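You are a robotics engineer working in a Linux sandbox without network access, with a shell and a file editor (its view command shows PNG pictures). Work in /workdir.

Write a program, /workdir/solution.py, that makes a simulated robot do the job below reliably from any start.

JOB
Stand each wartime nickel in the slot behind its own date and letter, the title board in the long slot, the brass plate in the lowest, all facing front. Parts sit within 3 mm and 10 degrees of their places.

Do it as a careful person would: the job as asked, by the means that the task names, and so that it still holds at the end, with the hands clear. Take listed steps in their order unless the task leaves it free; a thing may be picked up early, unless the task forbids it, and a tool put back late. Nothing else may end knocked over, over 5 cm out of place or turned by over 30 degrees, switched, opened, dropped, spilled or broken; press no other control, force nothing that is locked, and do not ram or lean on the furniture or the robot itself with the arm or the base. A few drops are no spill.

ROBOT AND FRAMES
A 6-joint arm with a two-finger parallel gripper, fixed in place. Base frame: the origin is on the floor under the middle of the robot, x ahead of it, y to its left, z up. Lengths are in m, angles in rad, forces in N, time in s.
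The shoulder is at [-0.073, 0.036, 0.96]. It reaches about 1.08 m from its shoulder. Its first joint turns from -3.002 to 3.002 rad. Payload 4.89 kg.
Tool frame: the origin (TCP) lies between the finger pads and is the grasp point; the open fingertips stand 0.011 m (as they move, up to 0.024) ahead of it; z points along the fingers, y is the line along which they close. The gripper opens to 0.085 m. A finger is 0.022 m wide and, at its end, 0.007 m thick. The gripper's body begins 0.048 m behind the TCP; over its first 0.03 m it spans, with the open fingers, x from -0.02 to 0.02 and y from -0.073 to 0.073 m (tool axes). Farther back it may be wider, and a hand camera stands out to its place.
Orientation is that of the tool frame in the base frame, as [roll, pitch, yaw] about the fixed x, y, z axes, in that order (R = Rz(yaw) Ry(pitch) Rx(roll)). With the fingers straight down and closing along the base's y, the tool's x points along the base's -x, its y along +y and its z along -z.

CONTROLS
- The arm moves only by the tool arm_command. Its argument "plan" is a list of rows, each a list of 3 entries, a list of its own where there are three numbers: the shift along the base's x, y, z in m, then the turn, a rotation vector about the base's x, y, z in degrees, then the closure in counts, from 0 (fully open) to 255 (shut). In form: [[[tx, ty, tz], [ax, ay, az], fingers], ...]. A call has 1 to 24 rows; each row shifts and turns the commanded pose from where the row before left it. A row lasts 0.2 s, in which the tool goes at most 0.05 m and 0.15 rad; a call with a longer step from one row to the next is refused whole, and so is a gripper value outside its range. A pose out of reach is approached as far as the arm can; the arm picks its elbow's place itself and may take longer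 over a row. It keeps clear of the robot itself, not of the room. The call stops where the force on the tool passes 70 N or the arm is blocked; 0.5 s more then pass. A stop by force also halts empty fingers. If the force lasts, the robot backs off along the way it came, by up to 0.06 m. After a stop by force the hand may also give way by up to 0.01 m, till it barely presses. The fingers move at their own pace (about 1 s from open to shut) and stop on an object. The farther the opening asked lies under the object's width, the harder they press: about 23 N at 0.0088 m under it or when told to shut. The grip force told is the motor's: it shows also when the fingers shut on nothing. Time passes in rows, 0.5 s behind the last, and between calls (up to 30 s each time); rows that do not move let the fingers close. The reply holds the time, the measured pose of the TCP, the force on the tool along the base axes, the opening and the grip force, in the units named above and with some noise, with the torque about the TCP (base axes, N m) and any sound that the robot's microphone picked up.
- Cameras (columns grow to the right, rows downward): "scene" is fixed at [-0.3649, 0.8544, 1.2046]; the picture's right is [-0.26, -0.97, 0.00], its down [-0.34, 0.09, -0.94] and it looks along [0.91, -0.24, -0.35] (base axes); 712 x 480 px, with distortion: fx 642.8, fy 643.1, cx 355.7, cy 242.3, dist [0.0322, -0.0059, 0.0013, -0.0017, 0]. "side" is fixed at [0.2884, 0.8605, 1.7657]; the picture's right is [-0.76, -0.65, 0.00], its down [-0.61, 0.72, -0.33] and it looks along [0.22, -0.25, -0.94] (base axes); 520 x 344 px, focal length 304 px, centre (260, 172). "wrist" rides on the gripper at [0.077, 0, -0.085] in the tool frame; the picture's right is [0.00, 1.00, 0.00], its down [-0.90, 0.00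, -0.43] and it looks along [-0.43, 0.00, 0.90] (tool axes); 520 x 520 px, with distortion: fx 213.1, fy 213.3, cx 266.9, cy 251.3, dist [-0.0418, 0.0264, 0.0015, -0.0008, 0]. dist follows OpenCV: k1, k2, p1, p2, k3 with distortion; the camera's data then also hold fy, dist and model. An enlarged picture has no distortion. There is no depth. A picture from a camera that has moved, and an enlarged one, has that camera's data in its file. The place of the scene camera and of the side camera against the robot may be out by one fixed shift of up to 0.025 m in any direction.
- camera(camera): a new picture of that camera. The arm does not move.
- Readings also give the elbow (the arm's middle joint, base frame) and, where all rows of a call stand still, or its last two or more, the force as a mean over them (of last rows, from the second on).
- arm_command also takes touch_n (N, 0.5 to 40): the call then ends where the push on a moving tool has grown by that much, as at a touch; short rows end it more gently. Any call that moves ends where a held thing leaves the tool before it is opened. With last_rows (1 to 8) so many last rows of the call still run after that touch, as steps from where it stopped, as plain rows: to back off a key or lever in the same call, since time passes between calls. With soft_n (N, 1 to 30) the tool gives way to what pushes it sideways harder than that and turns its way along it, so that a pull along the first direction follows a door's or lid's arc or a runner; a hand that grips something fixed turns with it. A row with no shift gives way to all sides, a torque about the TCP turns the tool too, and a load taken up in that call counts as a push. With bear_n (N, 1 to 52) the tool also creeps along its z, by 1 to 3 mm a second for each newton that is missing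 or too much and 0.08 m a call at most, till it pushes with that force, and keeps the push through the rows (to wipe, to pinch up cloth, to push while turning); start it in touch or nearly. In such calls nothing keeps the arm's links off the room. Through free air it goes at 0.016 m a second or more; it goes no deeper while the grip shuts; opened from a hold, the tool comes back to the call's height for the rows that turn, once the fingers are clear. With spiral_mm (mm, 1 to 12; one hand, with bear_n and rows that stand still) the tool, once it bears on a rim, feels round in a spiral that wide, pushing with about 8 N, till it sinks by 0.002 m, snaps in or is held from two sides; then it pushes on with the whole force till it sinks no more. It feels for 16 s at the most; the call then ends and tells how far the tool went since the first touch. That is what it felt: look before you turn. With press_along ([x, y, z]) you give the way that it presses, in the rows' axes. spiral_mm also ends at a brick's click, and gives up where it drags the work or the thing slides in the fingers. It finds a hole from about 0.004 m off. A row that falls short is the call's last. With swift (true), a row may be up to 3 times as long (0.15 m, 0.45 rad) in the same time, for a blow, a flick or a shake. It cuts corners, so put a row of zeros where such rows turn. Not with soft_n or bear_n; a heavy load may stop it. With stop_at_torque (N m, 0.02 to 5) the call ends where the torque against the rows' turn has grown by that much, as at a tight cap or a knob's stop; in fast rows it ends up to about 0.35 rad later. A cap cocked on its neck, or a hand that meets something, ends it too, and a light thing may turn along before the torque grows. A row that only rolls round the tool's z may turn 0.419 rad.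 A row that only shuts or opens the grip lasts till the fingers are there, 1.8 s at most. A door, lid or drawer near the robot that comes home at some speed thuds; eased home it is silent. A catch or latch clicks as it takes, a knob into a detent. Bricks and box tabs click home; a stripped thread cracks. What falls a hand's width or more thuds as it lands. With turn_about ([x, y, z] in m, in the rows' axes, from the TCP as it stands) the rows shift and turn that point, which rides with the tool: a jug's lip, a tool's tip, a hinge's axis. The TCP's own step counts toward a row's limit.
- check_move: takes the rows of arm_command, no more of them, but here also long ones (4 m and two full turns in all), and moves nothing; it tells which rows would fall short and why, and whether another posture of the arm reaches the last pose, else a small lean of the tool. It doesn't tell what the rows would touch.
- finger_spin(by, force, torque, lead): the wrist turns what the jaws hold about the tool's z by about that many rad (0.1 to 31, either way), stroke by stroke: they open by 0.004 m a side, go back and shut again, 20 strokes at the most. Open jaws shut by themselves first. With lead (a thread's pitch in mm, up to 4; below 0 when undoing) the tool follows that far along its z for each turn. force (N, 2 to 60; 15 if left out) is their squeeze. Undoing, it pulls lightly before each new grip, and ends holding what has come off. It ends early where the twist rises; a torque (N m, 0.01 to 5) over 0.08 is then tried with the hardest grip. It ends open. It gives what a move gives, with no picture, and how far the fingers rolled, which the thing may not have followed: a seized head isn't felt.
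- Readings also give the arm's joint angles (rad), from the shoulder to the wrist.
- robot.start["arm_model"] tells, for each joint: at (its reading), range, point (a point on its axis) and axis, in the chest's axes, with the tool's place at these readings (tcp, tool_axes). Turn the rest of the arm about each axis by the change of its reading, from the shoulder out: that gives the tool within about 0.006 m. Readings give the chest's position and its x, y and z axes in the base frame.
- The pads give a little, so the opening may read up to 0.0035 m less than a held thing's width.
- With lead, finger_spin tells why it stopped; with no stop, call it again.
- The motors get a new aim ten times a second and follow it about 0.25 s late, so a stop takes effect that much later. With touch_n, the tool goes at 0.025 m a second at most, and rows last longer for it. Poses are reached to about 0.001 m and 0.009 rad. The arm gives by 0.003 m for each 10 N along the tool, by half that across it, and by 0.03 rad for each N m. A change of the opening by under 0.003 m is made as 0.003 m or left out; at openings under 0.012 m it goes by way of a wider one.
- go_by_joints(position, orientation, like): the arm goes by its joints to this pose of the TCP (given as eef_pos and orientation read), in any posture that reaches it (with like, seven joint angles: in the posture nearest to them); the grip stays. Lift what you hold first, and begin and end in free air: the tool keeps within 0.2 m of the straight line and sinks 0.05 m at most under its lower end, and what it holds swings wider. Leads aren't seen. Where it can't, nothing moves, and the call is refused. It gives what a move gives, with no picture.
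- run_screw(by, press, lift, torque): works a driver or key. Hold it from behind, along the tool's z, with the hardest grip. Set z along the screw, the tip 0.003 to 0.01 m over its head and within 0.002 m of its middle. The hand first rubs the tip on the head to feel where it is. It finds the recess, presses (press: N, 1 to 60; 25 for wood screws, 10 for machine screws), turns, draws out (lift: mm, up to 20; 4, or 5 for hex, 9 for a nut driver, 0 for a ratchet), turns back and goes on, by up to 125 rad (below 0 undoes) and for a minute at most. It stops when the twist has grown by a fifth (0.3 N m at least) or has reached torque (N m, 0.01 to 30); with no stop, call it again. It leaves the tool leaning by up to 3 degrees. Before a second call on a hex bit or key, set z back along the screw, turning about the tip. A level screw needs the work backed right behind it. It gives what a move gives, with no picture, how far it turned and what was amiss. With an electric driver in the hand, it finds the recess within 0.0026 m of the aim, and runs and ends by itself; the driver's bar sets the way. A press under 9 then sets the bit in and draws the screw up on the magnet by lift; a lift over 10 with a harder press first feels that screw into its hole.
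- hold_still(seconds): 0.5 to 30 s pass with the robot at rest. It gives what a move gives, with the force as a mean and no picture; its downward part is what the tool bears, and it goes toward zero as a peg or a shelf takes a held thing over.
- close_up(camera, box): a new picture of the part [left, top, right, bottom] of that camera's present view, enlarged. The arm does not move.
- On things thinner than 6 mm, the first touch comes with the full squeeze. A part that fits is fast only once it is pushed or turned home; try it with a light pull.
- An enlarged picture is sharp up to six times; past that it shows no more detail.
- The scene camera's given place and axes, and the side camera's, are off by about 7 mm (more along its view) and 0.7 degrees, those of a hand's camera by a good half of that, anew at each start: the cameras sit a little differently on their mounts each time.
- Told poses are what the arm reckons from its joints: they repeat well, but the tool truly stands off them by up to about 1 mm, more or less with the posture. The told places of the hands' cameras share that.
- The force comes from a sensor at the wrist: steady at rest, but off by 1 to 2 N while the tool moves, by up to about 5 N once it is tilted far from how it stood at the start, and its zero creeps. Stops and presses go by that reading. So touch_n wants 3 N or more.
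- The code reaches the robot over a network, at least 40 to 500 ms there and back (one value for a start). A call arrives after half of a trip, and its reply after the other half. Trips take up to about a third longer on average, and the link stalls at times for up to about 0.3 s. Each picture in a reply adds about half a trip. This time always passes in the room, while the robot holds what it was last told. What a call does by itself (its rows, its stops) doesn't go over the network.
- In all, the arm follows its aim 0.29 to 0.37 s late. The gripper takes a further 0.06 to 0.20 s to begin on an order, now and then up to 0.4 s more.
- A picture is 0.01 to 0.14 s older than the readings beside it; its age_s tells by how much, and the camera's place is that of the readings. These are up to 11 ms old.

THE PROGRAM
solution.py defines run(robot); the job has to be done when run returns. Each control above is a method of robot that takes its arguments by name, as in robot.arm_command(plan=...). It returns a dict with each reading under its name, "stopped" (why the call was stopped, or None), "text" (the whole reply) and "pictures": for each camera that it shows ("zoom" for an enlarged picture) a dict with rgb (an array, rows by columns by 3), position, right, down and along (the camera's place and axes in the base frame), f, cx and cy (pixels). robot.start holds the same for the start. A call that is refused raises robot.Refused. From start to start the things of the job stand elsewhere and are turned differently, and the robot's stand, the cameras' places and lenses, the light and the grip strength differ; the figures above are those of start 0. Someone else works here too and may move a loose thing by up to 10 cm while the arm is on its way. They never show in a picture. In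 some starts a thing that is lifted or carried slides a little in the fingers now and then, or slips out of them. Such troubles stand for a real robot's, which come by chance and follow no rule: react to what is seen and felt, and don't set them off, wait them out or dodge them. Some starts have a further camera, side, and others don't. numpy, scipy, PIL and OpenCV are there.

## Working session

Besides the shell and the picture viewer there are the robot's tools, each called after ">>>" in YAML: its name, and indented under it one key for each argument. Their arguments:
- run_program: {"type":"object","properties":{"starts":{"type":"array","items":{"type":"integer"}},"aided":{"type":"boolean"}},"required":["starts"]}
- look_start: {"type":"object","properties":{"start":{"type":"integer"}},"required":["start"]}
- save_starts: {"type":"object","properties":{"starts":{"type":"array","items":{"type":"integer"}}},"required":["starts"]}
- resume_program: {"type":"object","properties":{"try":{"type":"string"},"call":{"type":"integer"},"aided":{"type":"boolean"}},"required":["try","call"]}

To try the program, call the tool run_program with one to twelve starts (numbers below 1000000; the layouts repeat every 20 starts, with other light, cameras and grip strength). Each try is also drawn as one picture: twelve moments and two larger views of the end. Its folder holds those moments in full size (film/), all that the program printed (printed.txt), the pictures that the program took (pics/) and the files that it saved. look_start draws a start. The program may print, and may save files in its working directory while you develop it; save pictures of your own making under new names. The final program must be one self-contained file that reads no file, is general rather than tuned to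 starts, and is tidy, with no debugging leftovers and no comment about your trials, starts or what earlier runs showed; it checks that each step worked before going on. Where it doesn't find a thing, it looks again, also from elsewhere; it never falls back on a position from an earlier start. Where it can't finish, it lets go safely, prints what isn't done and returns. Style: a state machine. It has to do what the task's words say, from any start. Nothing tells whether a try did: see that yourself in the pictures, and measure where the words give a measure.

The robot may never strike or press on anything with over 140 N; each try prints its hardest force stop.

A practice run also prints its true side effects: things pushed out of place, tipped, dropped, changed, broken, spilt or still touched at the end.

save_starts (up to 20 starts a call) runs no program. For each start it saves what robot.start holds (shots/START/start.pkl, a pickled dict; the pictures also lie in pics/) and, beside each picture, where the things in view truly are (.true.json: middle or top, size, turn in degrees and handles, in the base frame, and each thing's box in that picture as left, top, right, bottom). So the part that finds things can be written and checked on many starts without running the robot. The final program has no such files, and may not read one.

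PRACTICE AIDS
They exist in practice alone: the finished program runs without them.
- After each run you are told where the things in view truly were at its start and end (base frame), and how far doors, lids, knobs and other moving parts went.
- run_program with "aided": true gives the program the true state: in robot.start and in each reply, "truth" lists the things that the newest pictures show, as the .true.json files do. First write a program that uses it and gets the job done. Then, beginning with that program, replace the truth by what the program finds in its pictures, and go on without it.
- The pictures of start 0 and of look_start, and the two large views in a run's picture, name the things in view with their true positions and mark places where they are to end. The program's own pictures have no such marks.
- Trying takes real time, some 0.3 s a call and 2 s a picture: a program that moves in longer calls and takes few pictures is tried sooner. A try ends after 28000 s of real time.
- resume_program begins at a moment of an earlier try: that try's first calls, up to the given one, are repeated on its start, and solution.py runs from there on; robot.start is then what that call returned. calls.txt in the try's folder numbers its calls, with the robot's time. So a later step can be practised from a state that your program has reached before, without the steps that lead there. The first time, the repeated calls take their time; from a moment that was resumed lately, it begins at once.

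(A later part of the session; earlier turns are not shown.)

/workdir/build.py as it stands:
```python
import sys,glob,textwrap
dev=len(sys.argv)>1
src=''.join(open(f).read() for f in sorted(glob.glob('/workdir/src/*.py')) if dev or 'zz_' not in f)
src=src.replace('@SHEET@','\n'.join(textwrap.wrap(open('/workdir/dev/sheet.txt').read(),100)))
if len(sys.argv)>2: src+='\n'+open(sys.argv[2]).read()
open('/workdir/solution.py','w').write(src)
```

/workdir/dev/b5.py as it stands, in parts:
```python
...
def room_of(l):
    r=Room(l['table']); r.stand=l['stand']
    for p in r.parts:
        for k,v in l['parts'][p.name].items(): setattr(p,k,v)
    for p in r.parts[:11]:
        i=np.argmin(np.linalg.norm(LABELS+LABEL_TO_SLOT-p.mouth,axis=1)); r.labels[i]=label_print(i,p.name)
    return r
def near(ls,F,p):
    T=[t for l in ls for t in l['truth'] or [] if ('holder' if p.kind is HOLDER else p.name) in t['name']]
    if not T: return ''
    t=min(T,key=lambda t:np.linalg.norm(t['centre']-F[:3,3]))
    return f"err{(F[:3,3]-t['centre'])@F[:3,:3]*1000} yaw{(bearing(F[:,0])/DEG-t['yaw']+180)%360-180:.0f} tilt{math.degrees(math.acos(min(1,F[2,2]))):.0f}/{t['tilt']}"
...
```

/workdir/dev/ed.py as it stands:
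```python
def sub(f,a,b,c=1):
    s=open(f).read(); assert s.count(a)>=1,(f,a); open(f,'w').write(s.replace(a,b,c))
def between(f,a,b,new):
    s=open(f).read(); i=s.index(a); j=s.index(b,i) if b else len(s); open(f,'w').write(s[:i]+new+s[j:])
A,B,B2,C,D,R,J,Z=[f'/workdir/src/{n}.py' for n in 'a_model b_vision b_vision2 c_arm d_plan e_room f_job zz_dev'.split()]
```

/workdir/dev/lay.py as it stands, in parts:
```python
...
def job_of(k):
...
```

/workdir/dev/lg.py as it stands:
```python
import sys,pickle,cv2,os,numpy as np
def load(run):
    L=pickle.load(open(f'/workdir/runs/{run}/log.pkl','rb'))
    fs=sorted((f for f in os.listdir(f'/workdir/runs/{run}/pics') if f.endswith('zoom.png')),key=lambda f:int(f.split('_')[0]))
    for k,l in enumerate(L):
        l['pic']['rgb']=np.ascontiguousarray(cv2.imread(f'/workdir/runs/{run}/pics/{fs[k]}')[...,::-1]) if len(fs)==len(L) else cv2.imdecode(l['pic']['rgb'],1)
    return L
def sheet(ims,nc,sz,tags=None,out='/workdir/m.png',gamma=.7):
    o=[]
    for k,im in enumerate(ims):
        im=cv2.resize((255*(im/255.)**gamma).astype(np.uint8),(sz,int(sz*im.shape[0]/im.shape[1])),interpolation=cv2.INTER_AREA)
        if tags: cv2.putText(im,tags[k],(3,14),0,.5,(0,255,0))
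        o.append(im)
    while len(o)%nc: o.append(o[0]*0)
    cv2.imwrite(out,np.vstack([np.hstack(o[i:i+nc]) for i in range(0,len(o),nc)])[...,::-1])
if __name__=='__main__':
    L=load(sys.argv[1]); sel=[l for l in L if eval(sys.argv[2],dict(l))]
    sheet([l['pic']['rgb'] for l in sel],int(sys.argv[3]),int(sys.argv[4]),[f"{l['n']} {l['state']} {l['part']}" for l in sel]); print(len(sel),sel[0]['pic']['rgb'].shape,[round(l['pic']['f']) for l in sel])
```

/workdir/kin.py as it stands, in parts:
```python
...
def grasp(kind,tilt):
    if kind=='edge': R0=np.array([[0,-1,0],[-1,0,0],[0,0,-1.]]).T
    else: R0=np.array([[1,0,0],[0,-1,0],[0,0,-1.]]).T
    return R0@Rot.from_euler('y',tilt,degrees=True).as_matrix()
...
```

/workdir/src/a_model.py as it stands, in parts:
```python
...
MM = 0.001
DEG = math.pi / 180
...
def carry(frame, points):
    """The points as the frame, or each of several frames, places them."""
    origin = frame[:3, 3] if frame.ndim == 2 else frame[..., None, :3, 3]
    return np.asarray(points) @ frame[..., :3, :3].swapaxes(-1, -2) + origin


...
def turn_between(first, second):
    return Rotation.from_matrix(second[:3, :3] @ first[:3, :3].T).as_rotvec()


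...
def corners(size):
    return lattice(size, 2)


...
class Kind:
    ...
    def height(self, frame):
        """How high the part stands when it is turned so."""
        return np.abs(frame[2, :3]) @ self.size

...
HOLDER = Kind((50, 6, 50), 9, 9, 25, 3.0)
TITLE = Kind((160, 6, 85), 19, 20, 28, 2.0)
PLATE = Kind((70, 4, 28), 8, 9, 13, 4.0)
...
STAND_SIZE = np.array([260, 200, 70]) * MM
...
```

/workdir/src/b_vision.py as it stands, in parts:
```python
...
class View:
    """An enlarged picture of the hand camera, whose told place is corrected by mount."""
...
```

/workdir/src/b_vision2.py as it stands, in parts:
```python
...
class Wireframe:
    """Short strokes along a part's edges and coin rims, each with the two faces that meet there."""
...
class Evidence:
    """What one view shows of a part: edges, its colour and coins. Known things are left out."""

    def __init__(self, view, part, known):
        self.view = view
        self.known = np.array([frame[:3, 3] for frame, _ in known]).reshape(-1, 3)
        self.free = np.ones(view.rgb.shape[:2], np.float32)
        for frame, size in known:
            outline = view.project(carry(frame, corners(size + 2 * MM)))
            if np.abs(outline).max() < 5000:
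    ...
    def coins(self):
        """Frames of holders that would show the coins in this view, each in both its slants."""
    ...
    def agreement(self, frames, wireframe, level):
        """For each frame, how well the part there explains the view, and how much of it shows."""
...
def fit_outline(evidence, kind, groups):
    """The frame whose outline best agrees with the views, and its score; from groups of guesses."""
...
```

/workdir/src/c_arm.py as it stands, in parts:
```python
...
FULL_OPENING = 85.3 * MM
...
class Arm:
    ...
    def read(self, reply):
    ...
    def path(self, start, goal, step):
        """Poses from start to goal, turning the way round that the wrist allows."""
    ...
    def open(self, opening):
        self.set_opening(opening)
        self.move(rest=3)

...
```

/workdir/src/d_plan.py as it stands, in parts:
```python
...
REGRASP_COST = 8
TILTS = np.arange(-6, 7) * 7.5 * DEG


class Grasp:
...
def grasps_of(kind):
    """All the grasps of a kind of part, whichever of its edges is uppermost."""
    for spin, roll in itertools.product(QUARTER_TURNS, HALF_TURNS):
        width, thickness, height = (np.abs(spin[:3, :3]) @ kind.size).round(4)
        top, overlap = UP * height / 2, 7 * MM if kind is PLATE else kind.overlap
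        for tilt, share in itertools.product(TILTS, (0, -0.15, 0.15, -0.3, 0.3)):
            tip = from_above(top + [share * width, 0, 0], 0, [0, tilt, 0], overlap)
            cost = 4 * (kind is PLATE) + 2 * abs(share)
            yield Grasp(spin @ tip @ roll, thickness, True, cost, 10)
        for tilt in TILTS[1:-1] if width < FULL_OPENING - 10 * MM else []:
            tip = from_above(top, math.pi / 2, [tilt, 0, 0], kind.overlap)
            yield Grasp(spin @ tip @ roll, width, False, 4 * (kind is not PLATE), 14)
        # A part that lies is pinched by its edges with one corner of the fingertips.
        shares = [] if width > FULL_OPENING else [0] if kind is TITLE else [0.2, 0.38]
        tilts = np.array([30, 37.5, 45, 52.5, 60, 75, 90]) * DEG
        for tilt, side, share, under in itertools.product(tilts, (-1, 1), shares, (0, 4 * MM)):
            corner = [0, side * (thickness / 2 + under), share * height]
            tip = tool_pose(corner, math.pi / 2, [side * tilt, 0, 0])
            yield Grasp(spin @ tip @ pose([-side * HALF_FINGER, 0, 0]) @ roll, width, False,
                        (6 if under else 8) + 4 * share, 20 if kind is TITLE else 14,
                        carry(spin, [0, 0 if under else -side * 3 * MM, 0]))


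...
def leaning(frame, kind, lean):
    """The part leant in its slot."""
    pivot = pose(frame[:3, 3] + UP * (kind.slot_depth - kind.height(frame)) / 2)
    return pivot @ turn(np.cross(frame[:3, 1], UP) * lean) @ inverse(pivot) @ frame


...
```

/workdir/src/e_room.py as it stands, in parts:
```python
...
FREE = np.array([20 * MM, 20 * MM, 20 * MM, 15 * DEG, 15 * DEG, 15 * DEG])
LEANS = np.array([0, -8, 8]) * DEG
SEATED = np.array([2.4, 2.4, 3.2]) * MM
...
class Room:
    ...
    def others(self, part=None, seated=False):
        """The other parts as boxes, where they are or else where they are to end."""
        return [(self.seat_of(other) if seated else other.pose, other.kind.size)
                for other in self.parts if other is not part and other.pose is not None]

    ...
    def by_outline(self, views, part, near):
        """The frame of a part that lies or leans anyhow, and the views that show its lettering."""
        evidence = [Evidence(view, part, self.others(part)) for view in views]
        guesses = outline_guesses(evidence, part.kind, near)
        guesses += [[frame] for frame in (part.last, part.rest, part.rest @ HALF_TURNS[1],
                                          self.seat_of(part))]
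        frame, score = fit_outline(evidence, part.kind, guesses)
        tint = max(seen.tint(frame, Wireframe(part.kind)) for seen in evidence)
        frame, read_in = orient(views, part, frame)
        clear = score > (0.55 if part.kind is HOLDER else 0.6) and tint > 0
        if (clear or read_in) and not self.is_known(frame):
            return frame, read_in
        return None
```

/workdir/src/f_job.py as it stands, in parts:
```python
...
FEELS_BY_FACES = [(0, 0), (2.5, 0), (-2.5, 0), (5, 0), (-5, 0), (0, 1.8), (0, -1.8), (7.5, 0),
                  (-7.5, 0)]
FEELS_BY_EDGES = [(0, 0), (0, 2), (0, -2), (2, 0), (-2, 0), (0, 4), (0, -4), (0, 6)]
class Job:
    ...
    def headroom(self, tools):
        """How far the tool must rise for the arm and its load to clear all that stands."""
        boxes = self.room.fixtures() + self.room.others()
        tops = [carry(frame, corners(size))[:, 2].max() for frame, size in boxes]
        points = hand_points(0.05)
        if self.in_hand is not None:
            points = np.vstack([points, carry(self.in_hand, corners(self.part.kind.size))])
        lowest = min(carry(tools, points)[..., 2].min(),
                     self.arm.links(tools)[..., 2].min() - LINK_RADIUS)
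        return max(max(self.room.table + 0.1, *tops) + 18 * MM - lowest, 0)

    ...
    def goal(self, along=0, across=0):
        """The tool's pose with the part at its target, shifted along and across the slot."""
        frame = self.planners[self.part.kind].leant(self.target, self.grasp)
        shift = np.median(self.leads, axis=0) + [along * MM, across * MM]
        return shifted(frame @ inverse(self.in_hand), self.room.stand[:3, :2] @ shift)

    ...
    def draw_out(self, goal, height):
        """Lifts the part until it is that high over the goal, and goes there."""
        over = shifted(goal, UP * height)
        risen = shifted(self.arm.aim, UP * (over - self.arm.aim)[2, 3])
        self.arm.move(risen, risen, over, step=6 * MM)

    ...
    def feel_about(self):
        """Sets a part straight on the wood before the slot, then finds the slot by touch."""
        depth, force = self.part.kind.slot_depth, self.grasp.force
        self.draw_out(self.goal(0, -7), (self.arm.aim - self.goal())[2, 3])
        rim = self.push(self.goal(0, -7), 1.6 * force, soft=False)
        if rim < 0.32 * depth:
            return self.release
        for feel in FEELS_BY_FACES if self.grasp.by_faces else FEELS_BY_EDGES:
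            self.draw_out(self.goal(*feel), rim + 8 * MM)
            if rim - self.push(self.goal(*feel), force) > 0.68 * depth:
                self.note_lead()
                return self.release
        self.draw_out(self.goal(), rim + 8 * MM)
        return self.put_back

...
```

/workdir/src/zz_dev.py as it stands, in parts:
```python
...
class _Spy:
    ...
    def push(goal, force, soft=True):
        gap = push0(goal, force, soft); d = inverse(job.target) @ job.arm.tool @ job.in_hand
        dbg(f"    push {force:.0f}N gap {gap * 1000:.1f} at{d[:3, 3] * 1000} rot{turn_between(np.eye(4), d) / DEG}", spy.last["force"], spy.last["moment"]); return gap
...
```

```bash
cd /workdir && cat > dev/t9.py <<'E'
import sys; sys.path[:0]=['/workdir','/workdir/dev']
from b5 import *
for run,ns in (('018_start60',(406,410)),('018_start60',(413,415)),('018_start64',(412,417)),('018_start64',(419,423))):
    L=load(run)
    ls=[l for l in L if l['state']=='verify' and ns[0]<=l['n']<=ns[1]]
    l=ls[0]; r=room_of(l); p=r.named[l['part']]; V=[View(m['pic'],m['mount']) for m in ls]
    ev=[Evidence(v,p,r.others(p)) for v in V]; W=Wireframe(p.kind)
    leans=np.arange(-12,13,1)
    fr=np.array([leaning(p.pose,p.kind,a*DEG) for a in leans])
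    for lev in (1,2):
        s=sum(np.array(e.agreement(fr,W,lev)) for e in ev); s=s[0]/s[1]
        print(run,lev,np.round(s,2).tolist(),leans[s.argmax()],near(ls,fr[s.argmax()],p))
    F,sc=fit_outline(ev,p.kind,[list(fr)]); print('   ',round(sc,2),near(ls,F,p),turn_between(p.pose,F)/DEG)
E
OMP_NUM_THREADS=1 python3 dev/t9.py; python3 dev/lg.py 018_start60 "state=='verify' and 404<n<416" 3 420; grep -n "" runs/018_start70/dev.txt | sed -n '/take title/,$p' | head -40 | cut -c1-200
```

```text
018_start60 1 [0.22, 0.25, 0.29, 0.32, 0.36, 0.43, 0.47, 0.52, 0.56, 0.74, 0.54, 0.49, 0.51, 0.4, 0.4, 0.39, 0.4, 0.3, 0.28, 0.29, 0.24, 0.15, 0.16, 0.11, 0.08] -3 err[-1.1 -1.3  0.3] yaw2 tilt90/90
018_start60 2 [0.14, 0.18, 0.17, 0.2, 0.22, 0.28, 0.3, 0.33, 0.37, 0.56, 0.35, 0.32, 0.36, 0.27, 0.26, 0.25, 0.24, 0.19, 0.19, 0.2, 0.16, 0.1, 0.12, 0.08, 0.08] -3 err[-1.1 -1.3  0.3] yaw2 tilt90/90
    0.53 err[ 4.8 -1.2  0.2] yaw6 tilt90/90 [ 2.1 -2.1 -0.4]
018_start60 1 [0.15, 0.18, 0.21, 0.23, 0.25, 0.32, 0.38, 0.42, 0.45, 0.53, 0.57, 0.51, 0.54, 0.52, 0.53, 0.52, 0.48, 0.47, 0.46, 0.44, 0.37, 0.37, 0.34, 0.3, 0.3] -2 err[-0.9 -2.3 -0.2] yaw2 tilt90/90
018_start60 2 [0.1, 0.11, 0.12, 0.14, 0.15, 0.21, 0.26, 0.28, 0.28, 0.33, 0.4, 0.32, 0.35, 0.34, 0.35, 0.34, 0.31, 0.3, 0.28, 0.27, 0.24, 0.26, 0.24, 0.18, 0.19] -2 err[-0.9 -2.3 -0.2] yaw2 tilt90/90
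    0.47 err[-9.  -3.4  2.3] yaw-153 tilt90/90 [-0.8  0.2  4.5]
018_start64 1 [0.22, 0.21, 0.23, 0.27, 0.3, 0.36, 0.39, 0.44, 0.53, 0.61, 0.51, 0.49, 0.47, 0.41, 0.38, 0.37, 0.37, 0.38, 0.38, 0.39, 0.33, 0.39, 0.42, 0.44, 0.43] -3 err[-1.  -1.   0.5] yaw-2 tilt90/90
018_start64 2 [0.11, 0.11, 0.13, 0.16, 0.17, 0.21, 0.22, 0.25, 0.34, 0.41, 0.31, 0.3, 0.29, 0.25, 0.22, 0.21, 0.23, 0.24, 0.26, 0.24, 0.19, 0.23, 0.25, 0.25, 0.26] -3 err[-1.  -1.   0.5] yaw-2 tilt90/90
    0.46 err[-3.2  0.3  0.4] yaw0 tilt90/90 [ 1.8 -2.1 -1.5]
018_start64 1 [0.17, 0.18, 0.2, 0.22, 0.26, 0.3, 0.35, 0.42, 0.49, 0.59, 0.54, 0.53, 0.51, 0.44, 0.41, 0.39, 0.39, 0.38, 0.35, 0.37, 0.37, 0.37, 0.39, 0.37, 0.37] -3 err[-1.2 -1.2  1.2] yaw-1 tilt90/90
018_start64 2 [0.09, 0.1, 0.11, 0.11, 0.13, 0.17, 0.18, 0.25, 0.3, 0.41, 0.38, 0.36, 0.32, 0.28, 0.25, 0.22, 0.23, 0.21, 0.2, 0.21, 0.22, 0.21, 0.22, 0.22, 0.21] -3 err[-1.2 -1.2  1.2] yaw-1 tilt90/90
    0.48 err[-3.9 -3.8  1. ] yaw-3 tilt90/90 [ 3.4 -4.8  0.1]
5 (520, 520, 3) [536, 414, 572, 538, 441]
91:[338-351 t794 c0.1] take title board F cost=0.0 z=[ 0.  0. -1.] tilt=0 spare=128 w=0.006
92:    INJECT drop title board sight_slot [-265.9  -79.1  209.6]
93:[352-353 t797 c0.0] sight_slot title board  err[0.3 0.2 0.2] yaw0.0 tilt1/1 [546.1 618.4 761.2] 117.03
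94:[353-353 t797 c0.0] lose title board 
95:[353-353 t797 c0.0] choose title board title board
96:    noted title board placed=False seen5 at[750.6 380.  808.8] up0.01 err[-0.3 -0.3 -1.2] yaw-0.3 tilt0/0
97:[353-362 t819 c0.5] search title board 
98:[362-362 t819 c0.0] sight_part title board err[-0.3 -0.3 -1.2] yaw-0.3 tilt0/0
99:[362-374 t838 c0.0] take title board F cost=0.0 z=[ 0.  0. -1.] tilt=0 spare=126 w=0.006
100:    INJECT drop title board sight_slot [-226.2  -82.2  211.5]
101:[375-376 t842 c0.0] sight_slot title board  err[0.3 0.2 0.2] yaw0.0 tilt1/1 [546.1 618.4 761.2] 117.03
102:[376-376 t842 c0.0] lose title board 
103:[376-376 t842 c0.0] choose title board title board
104:    outline 1.00 [710.3 357.5 784.5]
105:    outline 1.04 [710.2 357.7 784.6]
106:    noted title board placed=False seen0 at[710.2 357.7 784.6] up-0.99 err[-0.3 -0.4 -0.5] yaw-0.2 tilt99/99
107:[376-392 t868 c4.4] search title board 
108:[392-392 t868 c0.0] sight_part title board err[-0.3 -0.4 -0.5] yaw-0.2 tilt99/99
109:[392-401 t894 c0.4] take title board C cost=8.0 z=[-0.7 -0.7 -0. ] tilt=46 spare=127 w=0.0848
110:[402-404 t901 c0.6] sight_slot title board  err[0.4 0.3 0.2] yaw0.0 tilt1/1 [545.8 618.5 761.2] 117.04
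111:    push 7N gap 18.3 at[18.3 -0.4  0.9] rot[0.  0.1 0.1] [-1.4, 1.0, 6.6] [-0.26, 0.05, -0.19]
112:[404-412 t919 c0.0] insert title board 
113:[412-414 t922 c0.5] sight_slot title board  err[0.1 0.2 0. ] yaw0.0 tilt1/1 [546.1 618.3 761. ] 117.05
114:    push 7N gap 18.2 at[18.3  0.5  0.9] rot[-0.   0.1  0.4] [-0.7, 1.1, 4.8] [-0.18, 0.07, -0.15]
115:[414-423 t941 c0.0] insert title board 
116:    push 11N gap 18.1 at[18.2 -7.6  0.9] rot[-0.1  0.1  0.4] [-0.7, 1.6, 10.2] [-0.39, -0.17, -0.17]
117:    push 7N gap 18.3 at[18.2 -1.   0.6] rot[ 0.3  0.1 -0.1] [-1.2, 0.8, 6.1] [-0.24, 0.06, -0.18]
118:    push 7N gap 0.3 at[0.2 0.8 1.2] rot[-0.2  0.1 -0.2] [-0.6, 1.4, 6.3] [-0.24, 0.12, -0.19]
119:[423-439 t972 c0.1] feel_about title board 
120:    noted title board placed=False seen3 [ 0.6 -0.1 39.2] [ -0.1 -89.8  -0.5] err[ 0.9 -0.4 -1.7] yaw-18.6 tilt90/90
121:    noted title board placed=False seen4 [ 0.7  0.6 39. ] [  0.2 -89.7  -0.3] err[ 0.6 -0.1 -1.7] yaw-29.2 tilt90/90
122:[442-447 t986 c0.4] verify title board 
123:[447-447 t986 c0.0] sight_part title board err[ 0.6 -0.1 -1.7] yaw-29.2 tilt90/90
124:[447-456 t1006 c0.0] take title board F cost=0.0 z=[-0.7  0.  -0.7] tilt=45 spare=284 w=0.006
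125:[457-459 t1013 c0.2] sight_slot title board  err[0.4 0.2 0.4] yaw0.0 tilt1/1 [546.  618.5 761.4] 117.04
126:    push 12N gap 8.5 at[-0.  -0.2  8.7] rot[0.  1.4 0. ] [0.9, -0.1, 11.1] [0.02, -0.05, 0.03]
127:[459-464 t1029 c0.0] insert title board 
128:[464-466 t1034 c0.2] sight_slot title board  err[ 0.2  0.1 -0. ] yaw0.0 tilt1/1 [546.2 618.4 761. ] 117.03
129:    push 12N gap 8.9 at[-0.2  0.1  9. ] rot[-0.1  0.7 -0.3] [1.1, -0.8, 10.1] [0.02, 0.0, 0.12]
130:[466-475 t1055 c0.0] insert title board 
```

View /workdir/m.png

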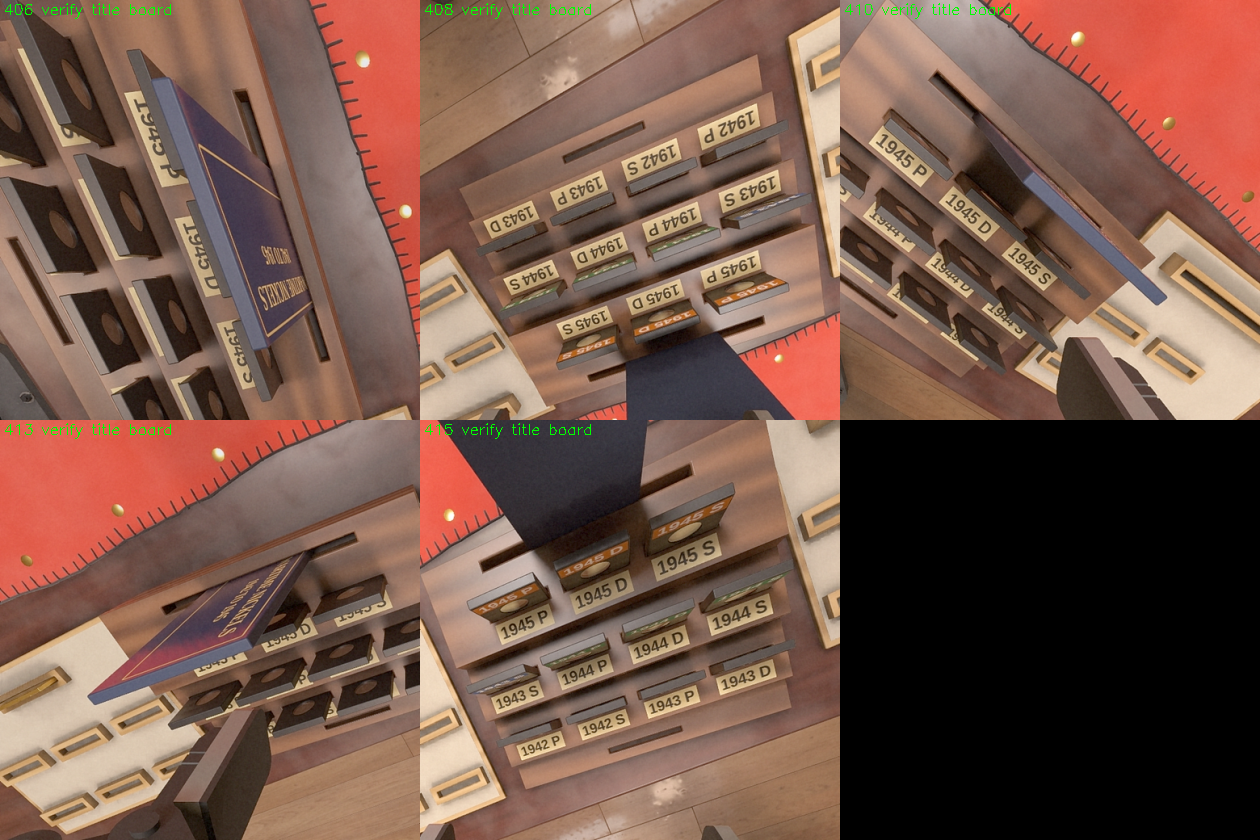

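```bash
cd /workdir && grep -n "" runs/018_start70/dev.txt | sed -n '130,160p' | cut -c1-200; python3 - <<'E'
import sys; sys.path[:0]=['dev']
from ed import *
sub(R,"LEANS = np.array([0, -8, 8]) * DEG","LEANS = np.array([0, -8, 8, -3.5, 3.5]) * DEG\nLEAST_OUTLINE = {HOLDER: 0.55, TITLE: 0.72, PLATE: 0.6}")
sub(R,"clear = score > (0.55 if part.kind is HOLDER else 0.6) and tint > 0","clear = score > LEAST_OUTLINE[part.kind] and tint > 0")
sub(J,"""        tops = [carry(frame, corners(size))[:, 2].max() for frame, size in boxes]
""","""        tops = [carry(frame, corners(size))[:, 2].max() for frame, size in boxes]
        tops += [self.room.table + STAND_SIZE[2] + part.kind.height(part.last)
                 for part in self.room.parts if part.pose is None and part.last is not None]
""")
sub(B2,'"""What one view shows of a part: edges, its colour and coins. Known things are left out."""','"""What one view shows of a part: edges, its colour and coins. Known things count less."""')
E
python3 build.py dev; OMP_NUM_THREADS=1 timeout 300 python3 dev/b5.py "state=='verify' and part[0]=='t'" 018_start60 018_start64 018_start70
```

```text
130:[466-475 t1055 c0.0] insert title board 
131:    push 19N gap 17.2 at[-1.4 -7.8 17.3] rot[ 0.1  0.6 -0.2] [1.2, -3.8, 17.8] [-0.27, 0.0, -0.06]
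132:    push 12N gap 7.6 at[0.7 0.1 7.8] rot[0.3 1.8 0. ] [-0.9, 2.9, 8.5] [-0.06, -0.08, -0.01]
133:    push 12N gap 7.9 at[ 2.2 -0.   8. ] rot[0.1 0.6 0. ] [0.3, 0.5, 11.0] [-0.02, -0.08, 0.01]
134:    push 12N gap 8.0 at[-3.4 -0.2  8.1] rot[ 0.5  0.7 -0.3] [-0.2, 2.3, 10.1] [-0.07, 0.01, -0.04]
135:    push 12N gap 7.5 at[3.6 0.4 7.6] rot[ 0.1  1.  -0.3] [0.7, -0.1, 10.2] [0.07, -0.06, 0.06]
136:    push 12N gap 7.8 at[-5.9  0.3  7.9] rot[ 0.3  0.6 -0.1] [-0.1, 1.5, 11.1] [0.08, -0.02, -0.02]
137:    push 12N gap 7.5 at[-1.4  0.7  7.6] rot[0.3 0.8 0. ] [0.2, 2.5, 10.4] [-0.05, -0.1, -0.03]
138:    push 12N gap 16.0 at[-1.4 -2.8 15.9] rot[ 0.9 -0.6 -0.2] [-0.6, 0.1, 11.2] [-0.11, 0.01, 0.1]
139:    push 12N gap 5.8 at[4.5 0.1 5.6] rot[ 0.1 -1.1 -0.1] [0.0, -1.9, 11.3] [-0.27, -0.03, -0.01]
140:    push 12N gap 5.1 at[-4.   0.6  5.5] rot[-0.3  2.9  0.3] [-0.7, 0.8, 9.5] [-0.28, -0.22, 0.05]
141:[475-536 t1164 c0.3] feel_about title board 
142:[536-544 t1186 c0.0] put_back title board 
143:   STOP 549 search stopped in row 4: the held thing left the tool; the commanded pose is now the measured one [426.5 644.  939.5] [1.3, 0.9, 2.2]
144:    outline 0.31 [408.7 698.6 758.1]
145:   STOP 555 search stopped in row 9: the held thing left the tool; the commanded pose is now the measured one [741.4 438.1 942.1] [-0.8, 1.0, 0.1]
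146:   TEXT 557 heard: thud, thud
147:    outline 0.41 [779.  391.7 762.9]
148:    outline 0.29 [505.9 474.4 802. ]
149:    outline 0.20 [393.3 626.  771.7]
150:    outline 0.42 [775.9 386.9 767.1]
151:    outline 0.24 [330.2 657.6 781.4]
152:    outline 0.24 [940.5 348.1 813.2]
153:    outline 0.21 [389.8 625.8 753.3]
154:    outline 0.32 [539.9 486.6 763.6]
155:    outline 0.35 [590.1 247.7 799.8]
156:    outline 0.32 [520.9 485.8 819.3]
157:    outline 0.47 [1007.4  323.3  790.4]
158:    outline 0.15 [543.6 488.4 798.6]
159:    outline 0.23 [393.1 641.  797. ]
160:    outline 0.13 [448.5 691.6 851.2]
8_start60 406 verify title board 1 placed=False seen1 [-1.6 -4.  34. ] [-125.6    3.2 -125.2] err[-4.5 -0.8 -1.3] yaw5 tilt90/90
8_start60 415 verify title board 1
8_start64 412 verify title board 1 placed=False seen3 [-2.1 -3.7 37.5] [-125.8    3.3 -125.6] err[-0.9 -1.  -1.6] yaw-1 tilt90/90
8_start64 421 verify title board 1 placed=False seen3 [-3.7 -3.7 36.3] [-125.4    3.4 -126. ] err[-2.2 -0.7 -2.7] yaw-6 tilt90/90
8_start70 445 verify title board 1 placed=False seen3 [ 0.6 -0.1 39.2] [ -0.1 -89.8  -0.5] err[ 0.9 -0.4 -1.7] yaw-19 tilt90/90
```

```bash
cd /workdir && python3 - <<'E'
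import sys; sys.path[:0]=['dev']
from ed import *
sub(J,"""        for feel in FEELS_BY_FACES if self.grasp.by_faces else FEELS_BY_EDGES:
            self.draw_out(self.goal(*feel), rim + 8 * MM)
            if rim - self.push(self.goal(*feel), force) > 0.68 * depth:
""","""        feels = FEELS_BY_FACES if self.grasp.by_faces else FEELS_BY_EDGES
        for share, feel in itertools.product((0.68, 0.45), feels):
            self.draw_out(self.goal(*feel), rim + 8 * MM)
            if rim - self.push(self.goal(*feel), force) > share * depth:
""")
E
python3 build.py dev; cat dev/cover.py; OMP_NUM_THREADS=1 timeout 550 python3 dev/cover.py "name[0]=='t'" v 2>&1 | cut -c1-200 | tail -40
```

```text
import sys,pickle,time; sys.path[:0]=['/workdir','/workdir/dev']
from lay import *
from b5 import room_of
sel=sys.argv[1]; ok=tot=0
for run,n,name,F,l in pickle.load(open('/workdir/dev/fallen.pkl','rb')):
    if not eval(sel): continue
    j=job_of(int(run.split('start')[1])%20); j.room=r=room_of(l); p=r.named[name]; p.pose=F; t=time.time()
    pl=j.planners[p.kind]; obs=r.fixtures()+r.others(p); take=pl.stance(F,obs,True); free=pl.stance(F,obs[:1],True)
    cost,g,b=j.plan(p); tot+=1; ok+=cost<np.inf; d=F[:3,3]-j.arm.base
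    if len(sys.argv)>2 or cost==np.inf: print(run,n,name[:6],f"r{math.hypot(*d[:2]):.2f} z{F[2,3]:.3f} slope{math.degrees(math.acos(abs(F[2,1]))):.0f} x{math.degrees(math.asin(abs(F[2,0]))):.0f} inS{(inverse(r.stand)@F)[:2,3].round(2)} free{np.isfinite(free).sum()} take{np.isfinite(take).sum()} cost{cost:.0f}",gdesc(g,F) if cost<np.inf else '',f"{time.time()-t:.1f}s",flush=True)
print(ok,'of',tot)
015_start1 329 title  r0.87 z0.779 slope21 x0 inS[0.3 0.1] free2 take0 costinf  0.4s
015_start12 791 title  r0.70 z0.778 slope1 x1 inS[ 0.3 -0. ] free50 take25 cost23 C46 0.3s
015_start12 810 title  r0.69 z0.779 slope0 x0 inS[ 0.3 -0.1] free50 take49 cost20 C45 0.3s
015_start2 524 title  r0.88 z0.786 slope23 x0 inS[0.3 0.1] free32 take0 costinf  0.3s
015_start7 360 title  r0.83 z0.768 slope4 x0 inS[0.2 0.1] free21 take13 cost25 C38 0.4s
017_start53 405 title  r0.76 z0.764 slope1 x1 inS[-0.1  0.1] free17 take0 costinf  0.3s
018_start60 503 title  r0.86 z0.787 slope7 x3 inS[-0.2 -0. ] free15 take0 costinf  0.3s
018_start63 452 title  r0.85 z0.780 slope7 x1 inS[0.  0.2] free33 take0 costinf  0.3s
018_start63 578 title  r0.80 z0.779 slope1 x0 inS[0.1 0.2] free45 take8 costinf  0.3s
018_start63 600 title  r0.79 z0.780 slope1 x1 inS[0.1 0.2] free45 take19 costinf  0.3s
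018_start63 639 title  r0.76 z0.778 slope1 x1 inS[0.1 0.2] free50 take42 costinf  0.3s
018_start63 678 title  r0.67 z0.763 slope13 x8 inS[0.2 0.2] free0 take0 costinf  0.3s
018_start64 336 title  r0.88 z0.817 slope37 x28 inS[-0.   0.1] free115 take6 cost23 C36 0.4s
018_start66 802 title  r0.76 z0.782 slope0 x0 inS[0.1 0.3] free41 take41 cost22 C45 0.3s
018_start71 413 title  r0.80 z0.809 slope46 x0 inS[-0.  -0.1] free115 take6 cost28 C56 0.4s
018_start71 450 title  r0.81 z0.782 slope27 x1 inS[-0.  -0.1] free0 take0 costinf  0.3s
018_start71 481 title  r0.79 z0.783 slope28 x1 inS[-0.  -0.1] free0 take0 costinf  0.4s
018_start71 511 title  r0.76 z0.785 slope28 x2 inS[-0.1 -0.1] free9 take0 costinf  0.4s
018_start74 615 title  r0.77 z0.780 slope26 x0 inS[-0.   0.1] free0 take0 costinf  0.4s
018_start74 851 title  r0.74 z0.779 slope23 x0 inS[0.  0.1] free3 take0 costinf  0.4s
6 of 20
```

```bash
cd /workdir && cp src/d_plan.py /tmp/d_plan.bak && python3 - <<'E'
import sys; sys.path[:0]=['dev']
from ed import *
sub(D,"[0] if kind is TITLE else [0.2, 0.38]","[0, -0.15, 0.15, -0.3, 0.3] if kind is TITLE else [0.2, 0.38]")
E
python3 build.py dev; OMP_NUM_THREADS=1 timeout 550 python3 dev/cover.py "name[0]=='t'" v 2>&1 | cut -c1-200 | tail -40; cp /tmp/d_plan.bak src/d_plan.py; python3 build.py dev
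```

```text
015_start1 329 title  r0.87 z0.779 slope21 x0 inS[0.3 0.1] free9 take3 cost30 C55 0.7s
015_start12 791 title  r0.70 z0.778 slope1 x1 inS[ 0.3 -0. ] free235 take160 cost23 C46 0.7s
015_start12 810 title  r0.69 z0.779 slope0 x0 inS[ 0.3 -0.1] free234 take214 cost20 E53 0.7s
015_start2 524 title  r0.88 z0.786 slope23 x0 inS[0.3 0.1] free152 take6 cost42 C37 0.7s
015_start7 360 title  r0.83 z0.768 slope4 x0 inS[0.2 0.1] free104 take70 cost25 C38 0.8s
017_start53 405 title  r0.76 z0.764 slope1 x1 inS[-0.1  0.1] free82 take10 cost36 C1 0.8s
018_start60 503 title  r0.86 z0.787 slope7 x3 inS[-0.2 -0. ] free70 take6 cost47 E14 0.8s
018_start63 452 title  r0.85 z0.780 slope7 x1 inS[0.  0.2] free151 take4 costinf  0.7s
018_start63 578 title  r0.80 z0.779 slope1 x0 inS[0.1 0.2] free217 take87 costinf  0.7s
018_start63 600 title  r0.79 z0.780 slope1 x1 inS[0.1 0.2] free213 take92 costinf  0.7s
018_start63 639 title  r0.76 z0.778 slope1 x1 inS[0.1 0.2] free229 take168 costinf  0.7s
018_start63 678 title  r0.67 z0.763 slope13 x8 inS[0.2 0.2] free6 take6 costinf  0.7s
018_start64 336 title  r0.88 z0.817 slope37 x28 inS[-0.   0.1] free173 take58 cost20 E31 0.8s
018_start66 802 title  r0.76 z0.782 slope0 x0 inS[0.1 0.3] free198 take154 cost21 E45 0.8s
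018_start71 413 title  r0.80 z0.809 slope46 x0 inS[-0.  -0.1] free201 take33 cost26 C60 1.0s
018_start71 450 title  r0.81 z0.782 slope27 x1 inS[-0.  -0.1] free4 take0 costinf  1.0s
018_start71 481 title  r0.79 z0.783 slope28 x1 inS[-0.  -0.1] free0 take0 costinf  1.0s
018_start71 511 title  r0.76 z0.785 slope28 x2 inS[-0.1 -0.1] free41 take0 costinf  1.1s
018_start74 615 title  r0.77 z0.780 slope26 x0 inS[-0.   0.1] free0 take0 costinf  1.0s
018_start74 851 title  r0.74 z0.779 slope23 x0 inS[0.  0.1] free19 take0 costinf  1.0s
10 of 20
```

```bash
cd /workdir && cat dev/inject3.py src/zz_dev.py dev/sm.py; cat dev/fallen.py
```

```text
def _first(job):
    room, arm, spy = job.room, job.arm, job.robot; real = spy.r.arm_command; st = dict(left=None, done=[])
    rng = np.random.default_rng(int(spy.start["pictures"]["scene"]["rgb"].astype(float).mean() * 1000)); victim = DATES[rng.integers(11)]
    lift0 = job.lift
    def lift():
        p = job.part; st["left"] = None
        again = p.kind is TITLE and st["done"].count(p.name) < 3 and job.source[2, 2] < -.5 and is_upright(p.last)and p.berth is None and distance(p.last, p.rest) < .01
        if again or p.name in ("brass plate", victim) and p.name not in st["done"]:
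            st["done"].append(p.name); st["left"] = int(rng.integers(7, 40))
        return lift0()
    job.lift = lift
    def arm_command(**kw):
        if st["left"] is None or job.in_hand is None or spy.state not in ("lift", "sight_slot", "insert") or "bear_n" in kw: return spy.__getattr__("arm_command")(**kw)
        rows = kw["plan"]; moving = [i for i, r in enumerate(rows) if np.abs(r[0]).sum() + np.abs(r[1]).sum() / 100 > .003]
        if st["left"] >= len(moving): st["left"] -= len(moving); return spy.__getattr__("arm_command")(**kw)
        k = moving[st["left"]]; st["left"] = None; c = max(arm.closure - 60, 0); k0 = max(k - 2, 0)
        rep = spy.__getattr__("arm_command")(plan=rows[:k0] + [[r[0], r[1], c] for r in rows[k0:k + 2]])
        arm.held_width = None; arm.closure = c; arm.read(rep); arm.aim = arm.tool
        dbg("    INJECT drop", job.part.name, spy.state, (inverse(room.stand) @ arm.tool)[:3, 3] * 1000); raise Slipped
    spy.arm_command = arm_command
    return job.find_stand


# ======== DEV HOOK (not in final) ========
import pickle as _pk, traceback as _tb, time as _time
np.set_printoptions(precision=1, suppress=True, linewidth=200)
_T0 = _time.time(); _LOG = []; _F = open("dev.txt", "w") if __name__ != "solution" else None
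def dbg(*a): print(*a, file=_F, flush=True)
class _Spy:
    def __init__(s, r): s.r = r; s.start = r.start; s.Refused = r.Refused; s.n = 0; s.truth = {}; s.last = r.start; s.job = None; s.state = ""; s.t = 0
    def __getattr__(s, name):
        def call(**kw):
            if s.n > 1300 or _time.time() - _T0 > 2400: raise SystemError("dev budget spent")
            try: rep = getattr(s.r, name)(**kw)
            except s.r.Refused as e: dbg("   REFUSED", s.n, str(e)[:300]); s.n += 1; raise
            s.n += 1
            if "time" in rep: s.last = rep; s.t = rep["time"]
            if rep.get("stopped") and "as much as was asked" not in rep["stopped"]: dbg("   STOP", s.n, s.state, rep["stopped"][:110], np.array(rep["eef_pos"]) * 1000, rep["force"])
            for line in rep["text"].split("\n"):
                if any(k in line for k in ("sound", "heard", "short")): dbg("   TEXT", s.n, line[:160])
            if rep.get("pictures"):
                j = s.job; s.things = rep.get("truth"); r = j.room
                pic = dict(list(rep["pictures"].values())[0]); pic["rgb"] = cv2.imencode(".jpg", pic["rgb"], [1, 97])[1]
                _LOG.append(dict(n=s.n, pic=pic, state=s.state, tool=j.arm.tool, mount=j.eye.mount, stand=r.stand, table=r.table, part=j.part and j.part.name,
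                                 parts={p.name: {k: getattr(p, k) for k in ("pose", "rest", "last", "berth", "shade", "moved", "placed", "mouth")} for p in r.parts},
                                 in_hand=j.in_hand, truth=rep.get("truth"), opening=j.arm.opening))
            return rep
        return call
def _near(spy, frame, key):
    T = [t for t in (getattr(spy, "things", None) or []) if key in t["name"]]
    if not T or frame is None: return ""
    t = min(T, key=lambda t: np.linalg.norm(np.array(t["centre"]) - frame[:3, 3]))
    e = (frame[:3, 3] - t["centre"]) @ frame[:3, :3] * 1000
    return f"err{e} yaw{(bearing(frame[:, 0]) / DEG - t['yaw'] + 180) % 360 - 180:.1f} tilt{math.degrees(math.acos(min(1, frame[2, 2]))):.0f}/{t['tilt']}"
_KEY = lambda p: "holder" if p.kind is HOLDER else p.name
def run(robot):
    spy = _Spy(robot); job = Job(spy); spy.job = job; room = job.room
    push0 = job.push
    def push(goal, force, soft=True):
        gap = push0(goal, force, soft); d = inverse(job.target) @ job.arm.tool @ job.in_hand
        dbg(f"    push {force:.0f}N gap {gap * 1000:.1f} at{d[:3, 3] * 1000} rot{turn_between(np.eye(4), d) / DEG}", spy.last["force"], spy.last["moment"]); return gap
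    job.push = push
    fo0 = fit_outline
    def fo(*a):
        F, sc = fo0(*a); dbg(f"    outline {sc:.2f} {F[:3, 3] * 1000}"); return F, sc
    globals()["fit_outline"] = fo
    np0 = room.note_part
    def npart(part, frame, views):
        q = np0(part, frame, views); d = inverse(room.seat_of(q)) @ frame
        dbg(f"    noted {q.name} placed={q.placed} seen{len(views)}", f"{d[:3, 3] * 1000} {turn_between(np.eye(4), d) / DEG}" if room.in_stand(frame) else f"at{frame[:3, 3] * 1000} up{-frame[2, 1]:.2f}", _near(spy, frame, _KEY(q))); return q
    room.note_part = npart
    state = globals().get("_first", lambda j: j.find_stand)(job)
    try:
        for _ in range(500):
            if not state: break
            name = spy.state = state.__name__; t0 = _time.process_time(); n0 = spy.n
            state = job.step(state); p = job.part; extra = ""
            if name in ("calibrate",): extra = f"mount{job.eye.mount * 1000} table {room.table:.4f}"
            if name in ("calibrate", "sight_slot", "find_stand") and room.stand is not None: extra += " " + _near(spy, room.stand @ pose([0, 0, .035]), "stand") + f" {room.stand[:3, 3] * 1000} {bearing(room.stand[:, 0]) / DEG:.2f}"
            if name == "inspect": extra = f"leads {np.median(job.leads, axis=0) * 1000}"
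            if name == "survey": extra = "missing " + str([q.name for q in room.parts if q.pose is None and not q.placed])
            if name == "choose" and p: extra = p.name
            if name == "sight_part": extra = _near(spy, p.pose, _KEY(p))
            if name == "take" and job.in_hand is not None: g = job.grasp; extra = f"{'F' if g.by_faces else 'E' if g.force == 12 else 'C'} cost={g.cost:.1f} z={g.tool[:3, 2]} tilt={math.degrees(math.acos(min(1, -job.arm.tool[2, 2]))):.0f} spare={job.arm.posture(job.arm.tool)[0] * 1000:.0f} w={job.arm.opening}"
            if name not in ("lift", "release", "choose") or state.__name__ not in ("sight_slot", "verify", "sight_part"):
                dbg(f"[{n0}-{spy.n} t{spy.t:.0f} c{_time.process_time() - t0:.1f}] {name} {p.name if p else ''} {extra}")
    except Exception:
        dbg(_tb.format_exc()); raise
    finally:
        _pk.dump(_LOG, open("log.pkl", "wb"))
import sys,glob,re
for d in sorted(glob.glob(f"/workdir/runs/{sys.argv[1]}_start*"),key=lambda d:int(d.split("start")[1])):
    L=open(d+"/dev.txt").read().split("\n"); print("==",d.split("_")[-1],open(d+"/printed.txt").read().strip()[:80], "gaps"," ".join(l.split()[3] for l in L if l.startswith("    push")))
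    for l in L:
        if re.search(r"STOP|REFUSED|TEXT|feel_about|put_back|lay_down|\] search|placed=False|regain|straighten|Trace|Error|INJECT|\] take [^=]*$|shove",l) or len(re.findall("survey|find_stand|calibrate",l)) and not l.startswith(("[0-","[2-","[3-")) and int(l[1:].split("-")[0])>25:
            print(re.sub(r"the commanded pose is now the measured one|placed=False","",l)[:int(sys.argv[2]) if len(sys.argv)>2 else 125])
# collect real fallen poses (confirmed by truth) from logs -> dev/fallen.pkl
import sys,glob,pickle,numpy as np
out=[]
for d in sorted(glob.glob('/workdir/runs/01[2-9]_start*')+glob.glob('/workdir/runs/02*_start*')):
    try: L=pickle.load(open(d+'/log.pkl','rb'))
    except Exception: continue
    seen=[]
    for i,l in enumerate(L):
        for name,p in l['parts'].items():
            if not p.get('moved') or p['berth'] is not None or l['in_hand'] is not None and l['part']==name: continue
            F=p['pose'] if p['pose'] is not None else p['last']
            if F is None or any(n==name and np.linalg.norm(F[:3,3]-G[:3,3])<.012 for n,G in seen): continue
            key=name if name[0] in 'tb' else 'holder'
            T=[t for m in L[max(i-3,0):i+2] for t in m['truth'] or [] if key in t['name'] and np.linalg.norm(F[:3,3]-t['centre'])<.006]
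            if not T or abs(F[2,1])<.12: continue
            seen.append((name,F)); m={k:v for k,v in l.items() if k not in('pic','truth')}
            out.append((d.split('/')[-1],l['n'],name,F,m))
pickle.dump(out,open('/workdir/dev/fallen.pkl','wb')); print(len(out),sum(o[2][0]=='t' for o in out),sum(o[2][0]=='b' for o in out))
```

```bash
cd /workdir && python3 - <<'E'
import sys; sys.path[:0]=['dev']
from ed import *
sub(D,"""        shares = [] if width > FULL_OPENING else [0] if kind is TITLE else [0.2, 0.38]
""","""        shares = [] if width > FULL_OPENING else SHARES if kind is TITLE else [0.2, 0.38]
""")
sub(D,"itertools.product(TILTS, (0, -0.15, 0.15, -0.3, 0.3))","itertools.product(TILTS, SHARES)")
sub(D,"TILTS = np.arange(-6, 7) * 7.5 * DEG\n","TILTS = np.arange(-6, 7) * 7.5 * DEG\nSHARES = (0, -0.15, 0.15, -0.3, 0.3)    # of a part's length, by which a grasp is off its middle\n")
sub(D,"(6 if under else 8) + 4 * share, 20","(6 if under else 8) + 4 * abs(share), 20")
s=open('dev/inject3.py').read()
s=s.replace('if again or p.name in ("brass plate", victim) and p.name not in st["done"]:','if again:').replace("rng.integers(7, 40)","rng.integers(5, 22)")
s=s.replace("    lift0 = job.lift\n","""    pl = job.planners[TITLE]; pl.cost = pl.cost + np.array([6.0 * (g.tight and abs(g.cost - round(g.cost)) < .01) for g in pl.grasps])
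    lift0 = job.lift
""")
open('dev/inject4.py','w').write(s)
E
python3 build.py dev dev/inject4.py; awk 'length>100' src/[a-f]*.py; python3 -c "
import sys; sys.path[:0]=['dev']
from lay import *
j=job_of(0); pl=j.planners[TITLE]; import collections; print(collections.Counter((g.tight,round(g.cost,2)) for g in pl.grasps))"
```

```text
Counter({(np.False_, 0.3): 208, (np.False_, 0.6): 204, (np.True_, 8.6): 108, (np.True_, 6.6): 108, (np.False_, 0): 104, (np.True_, 9.2): 96, (np.True_, 7.2): 96, (np.True_, 8): 56, (np.True_, 6): 56})
```

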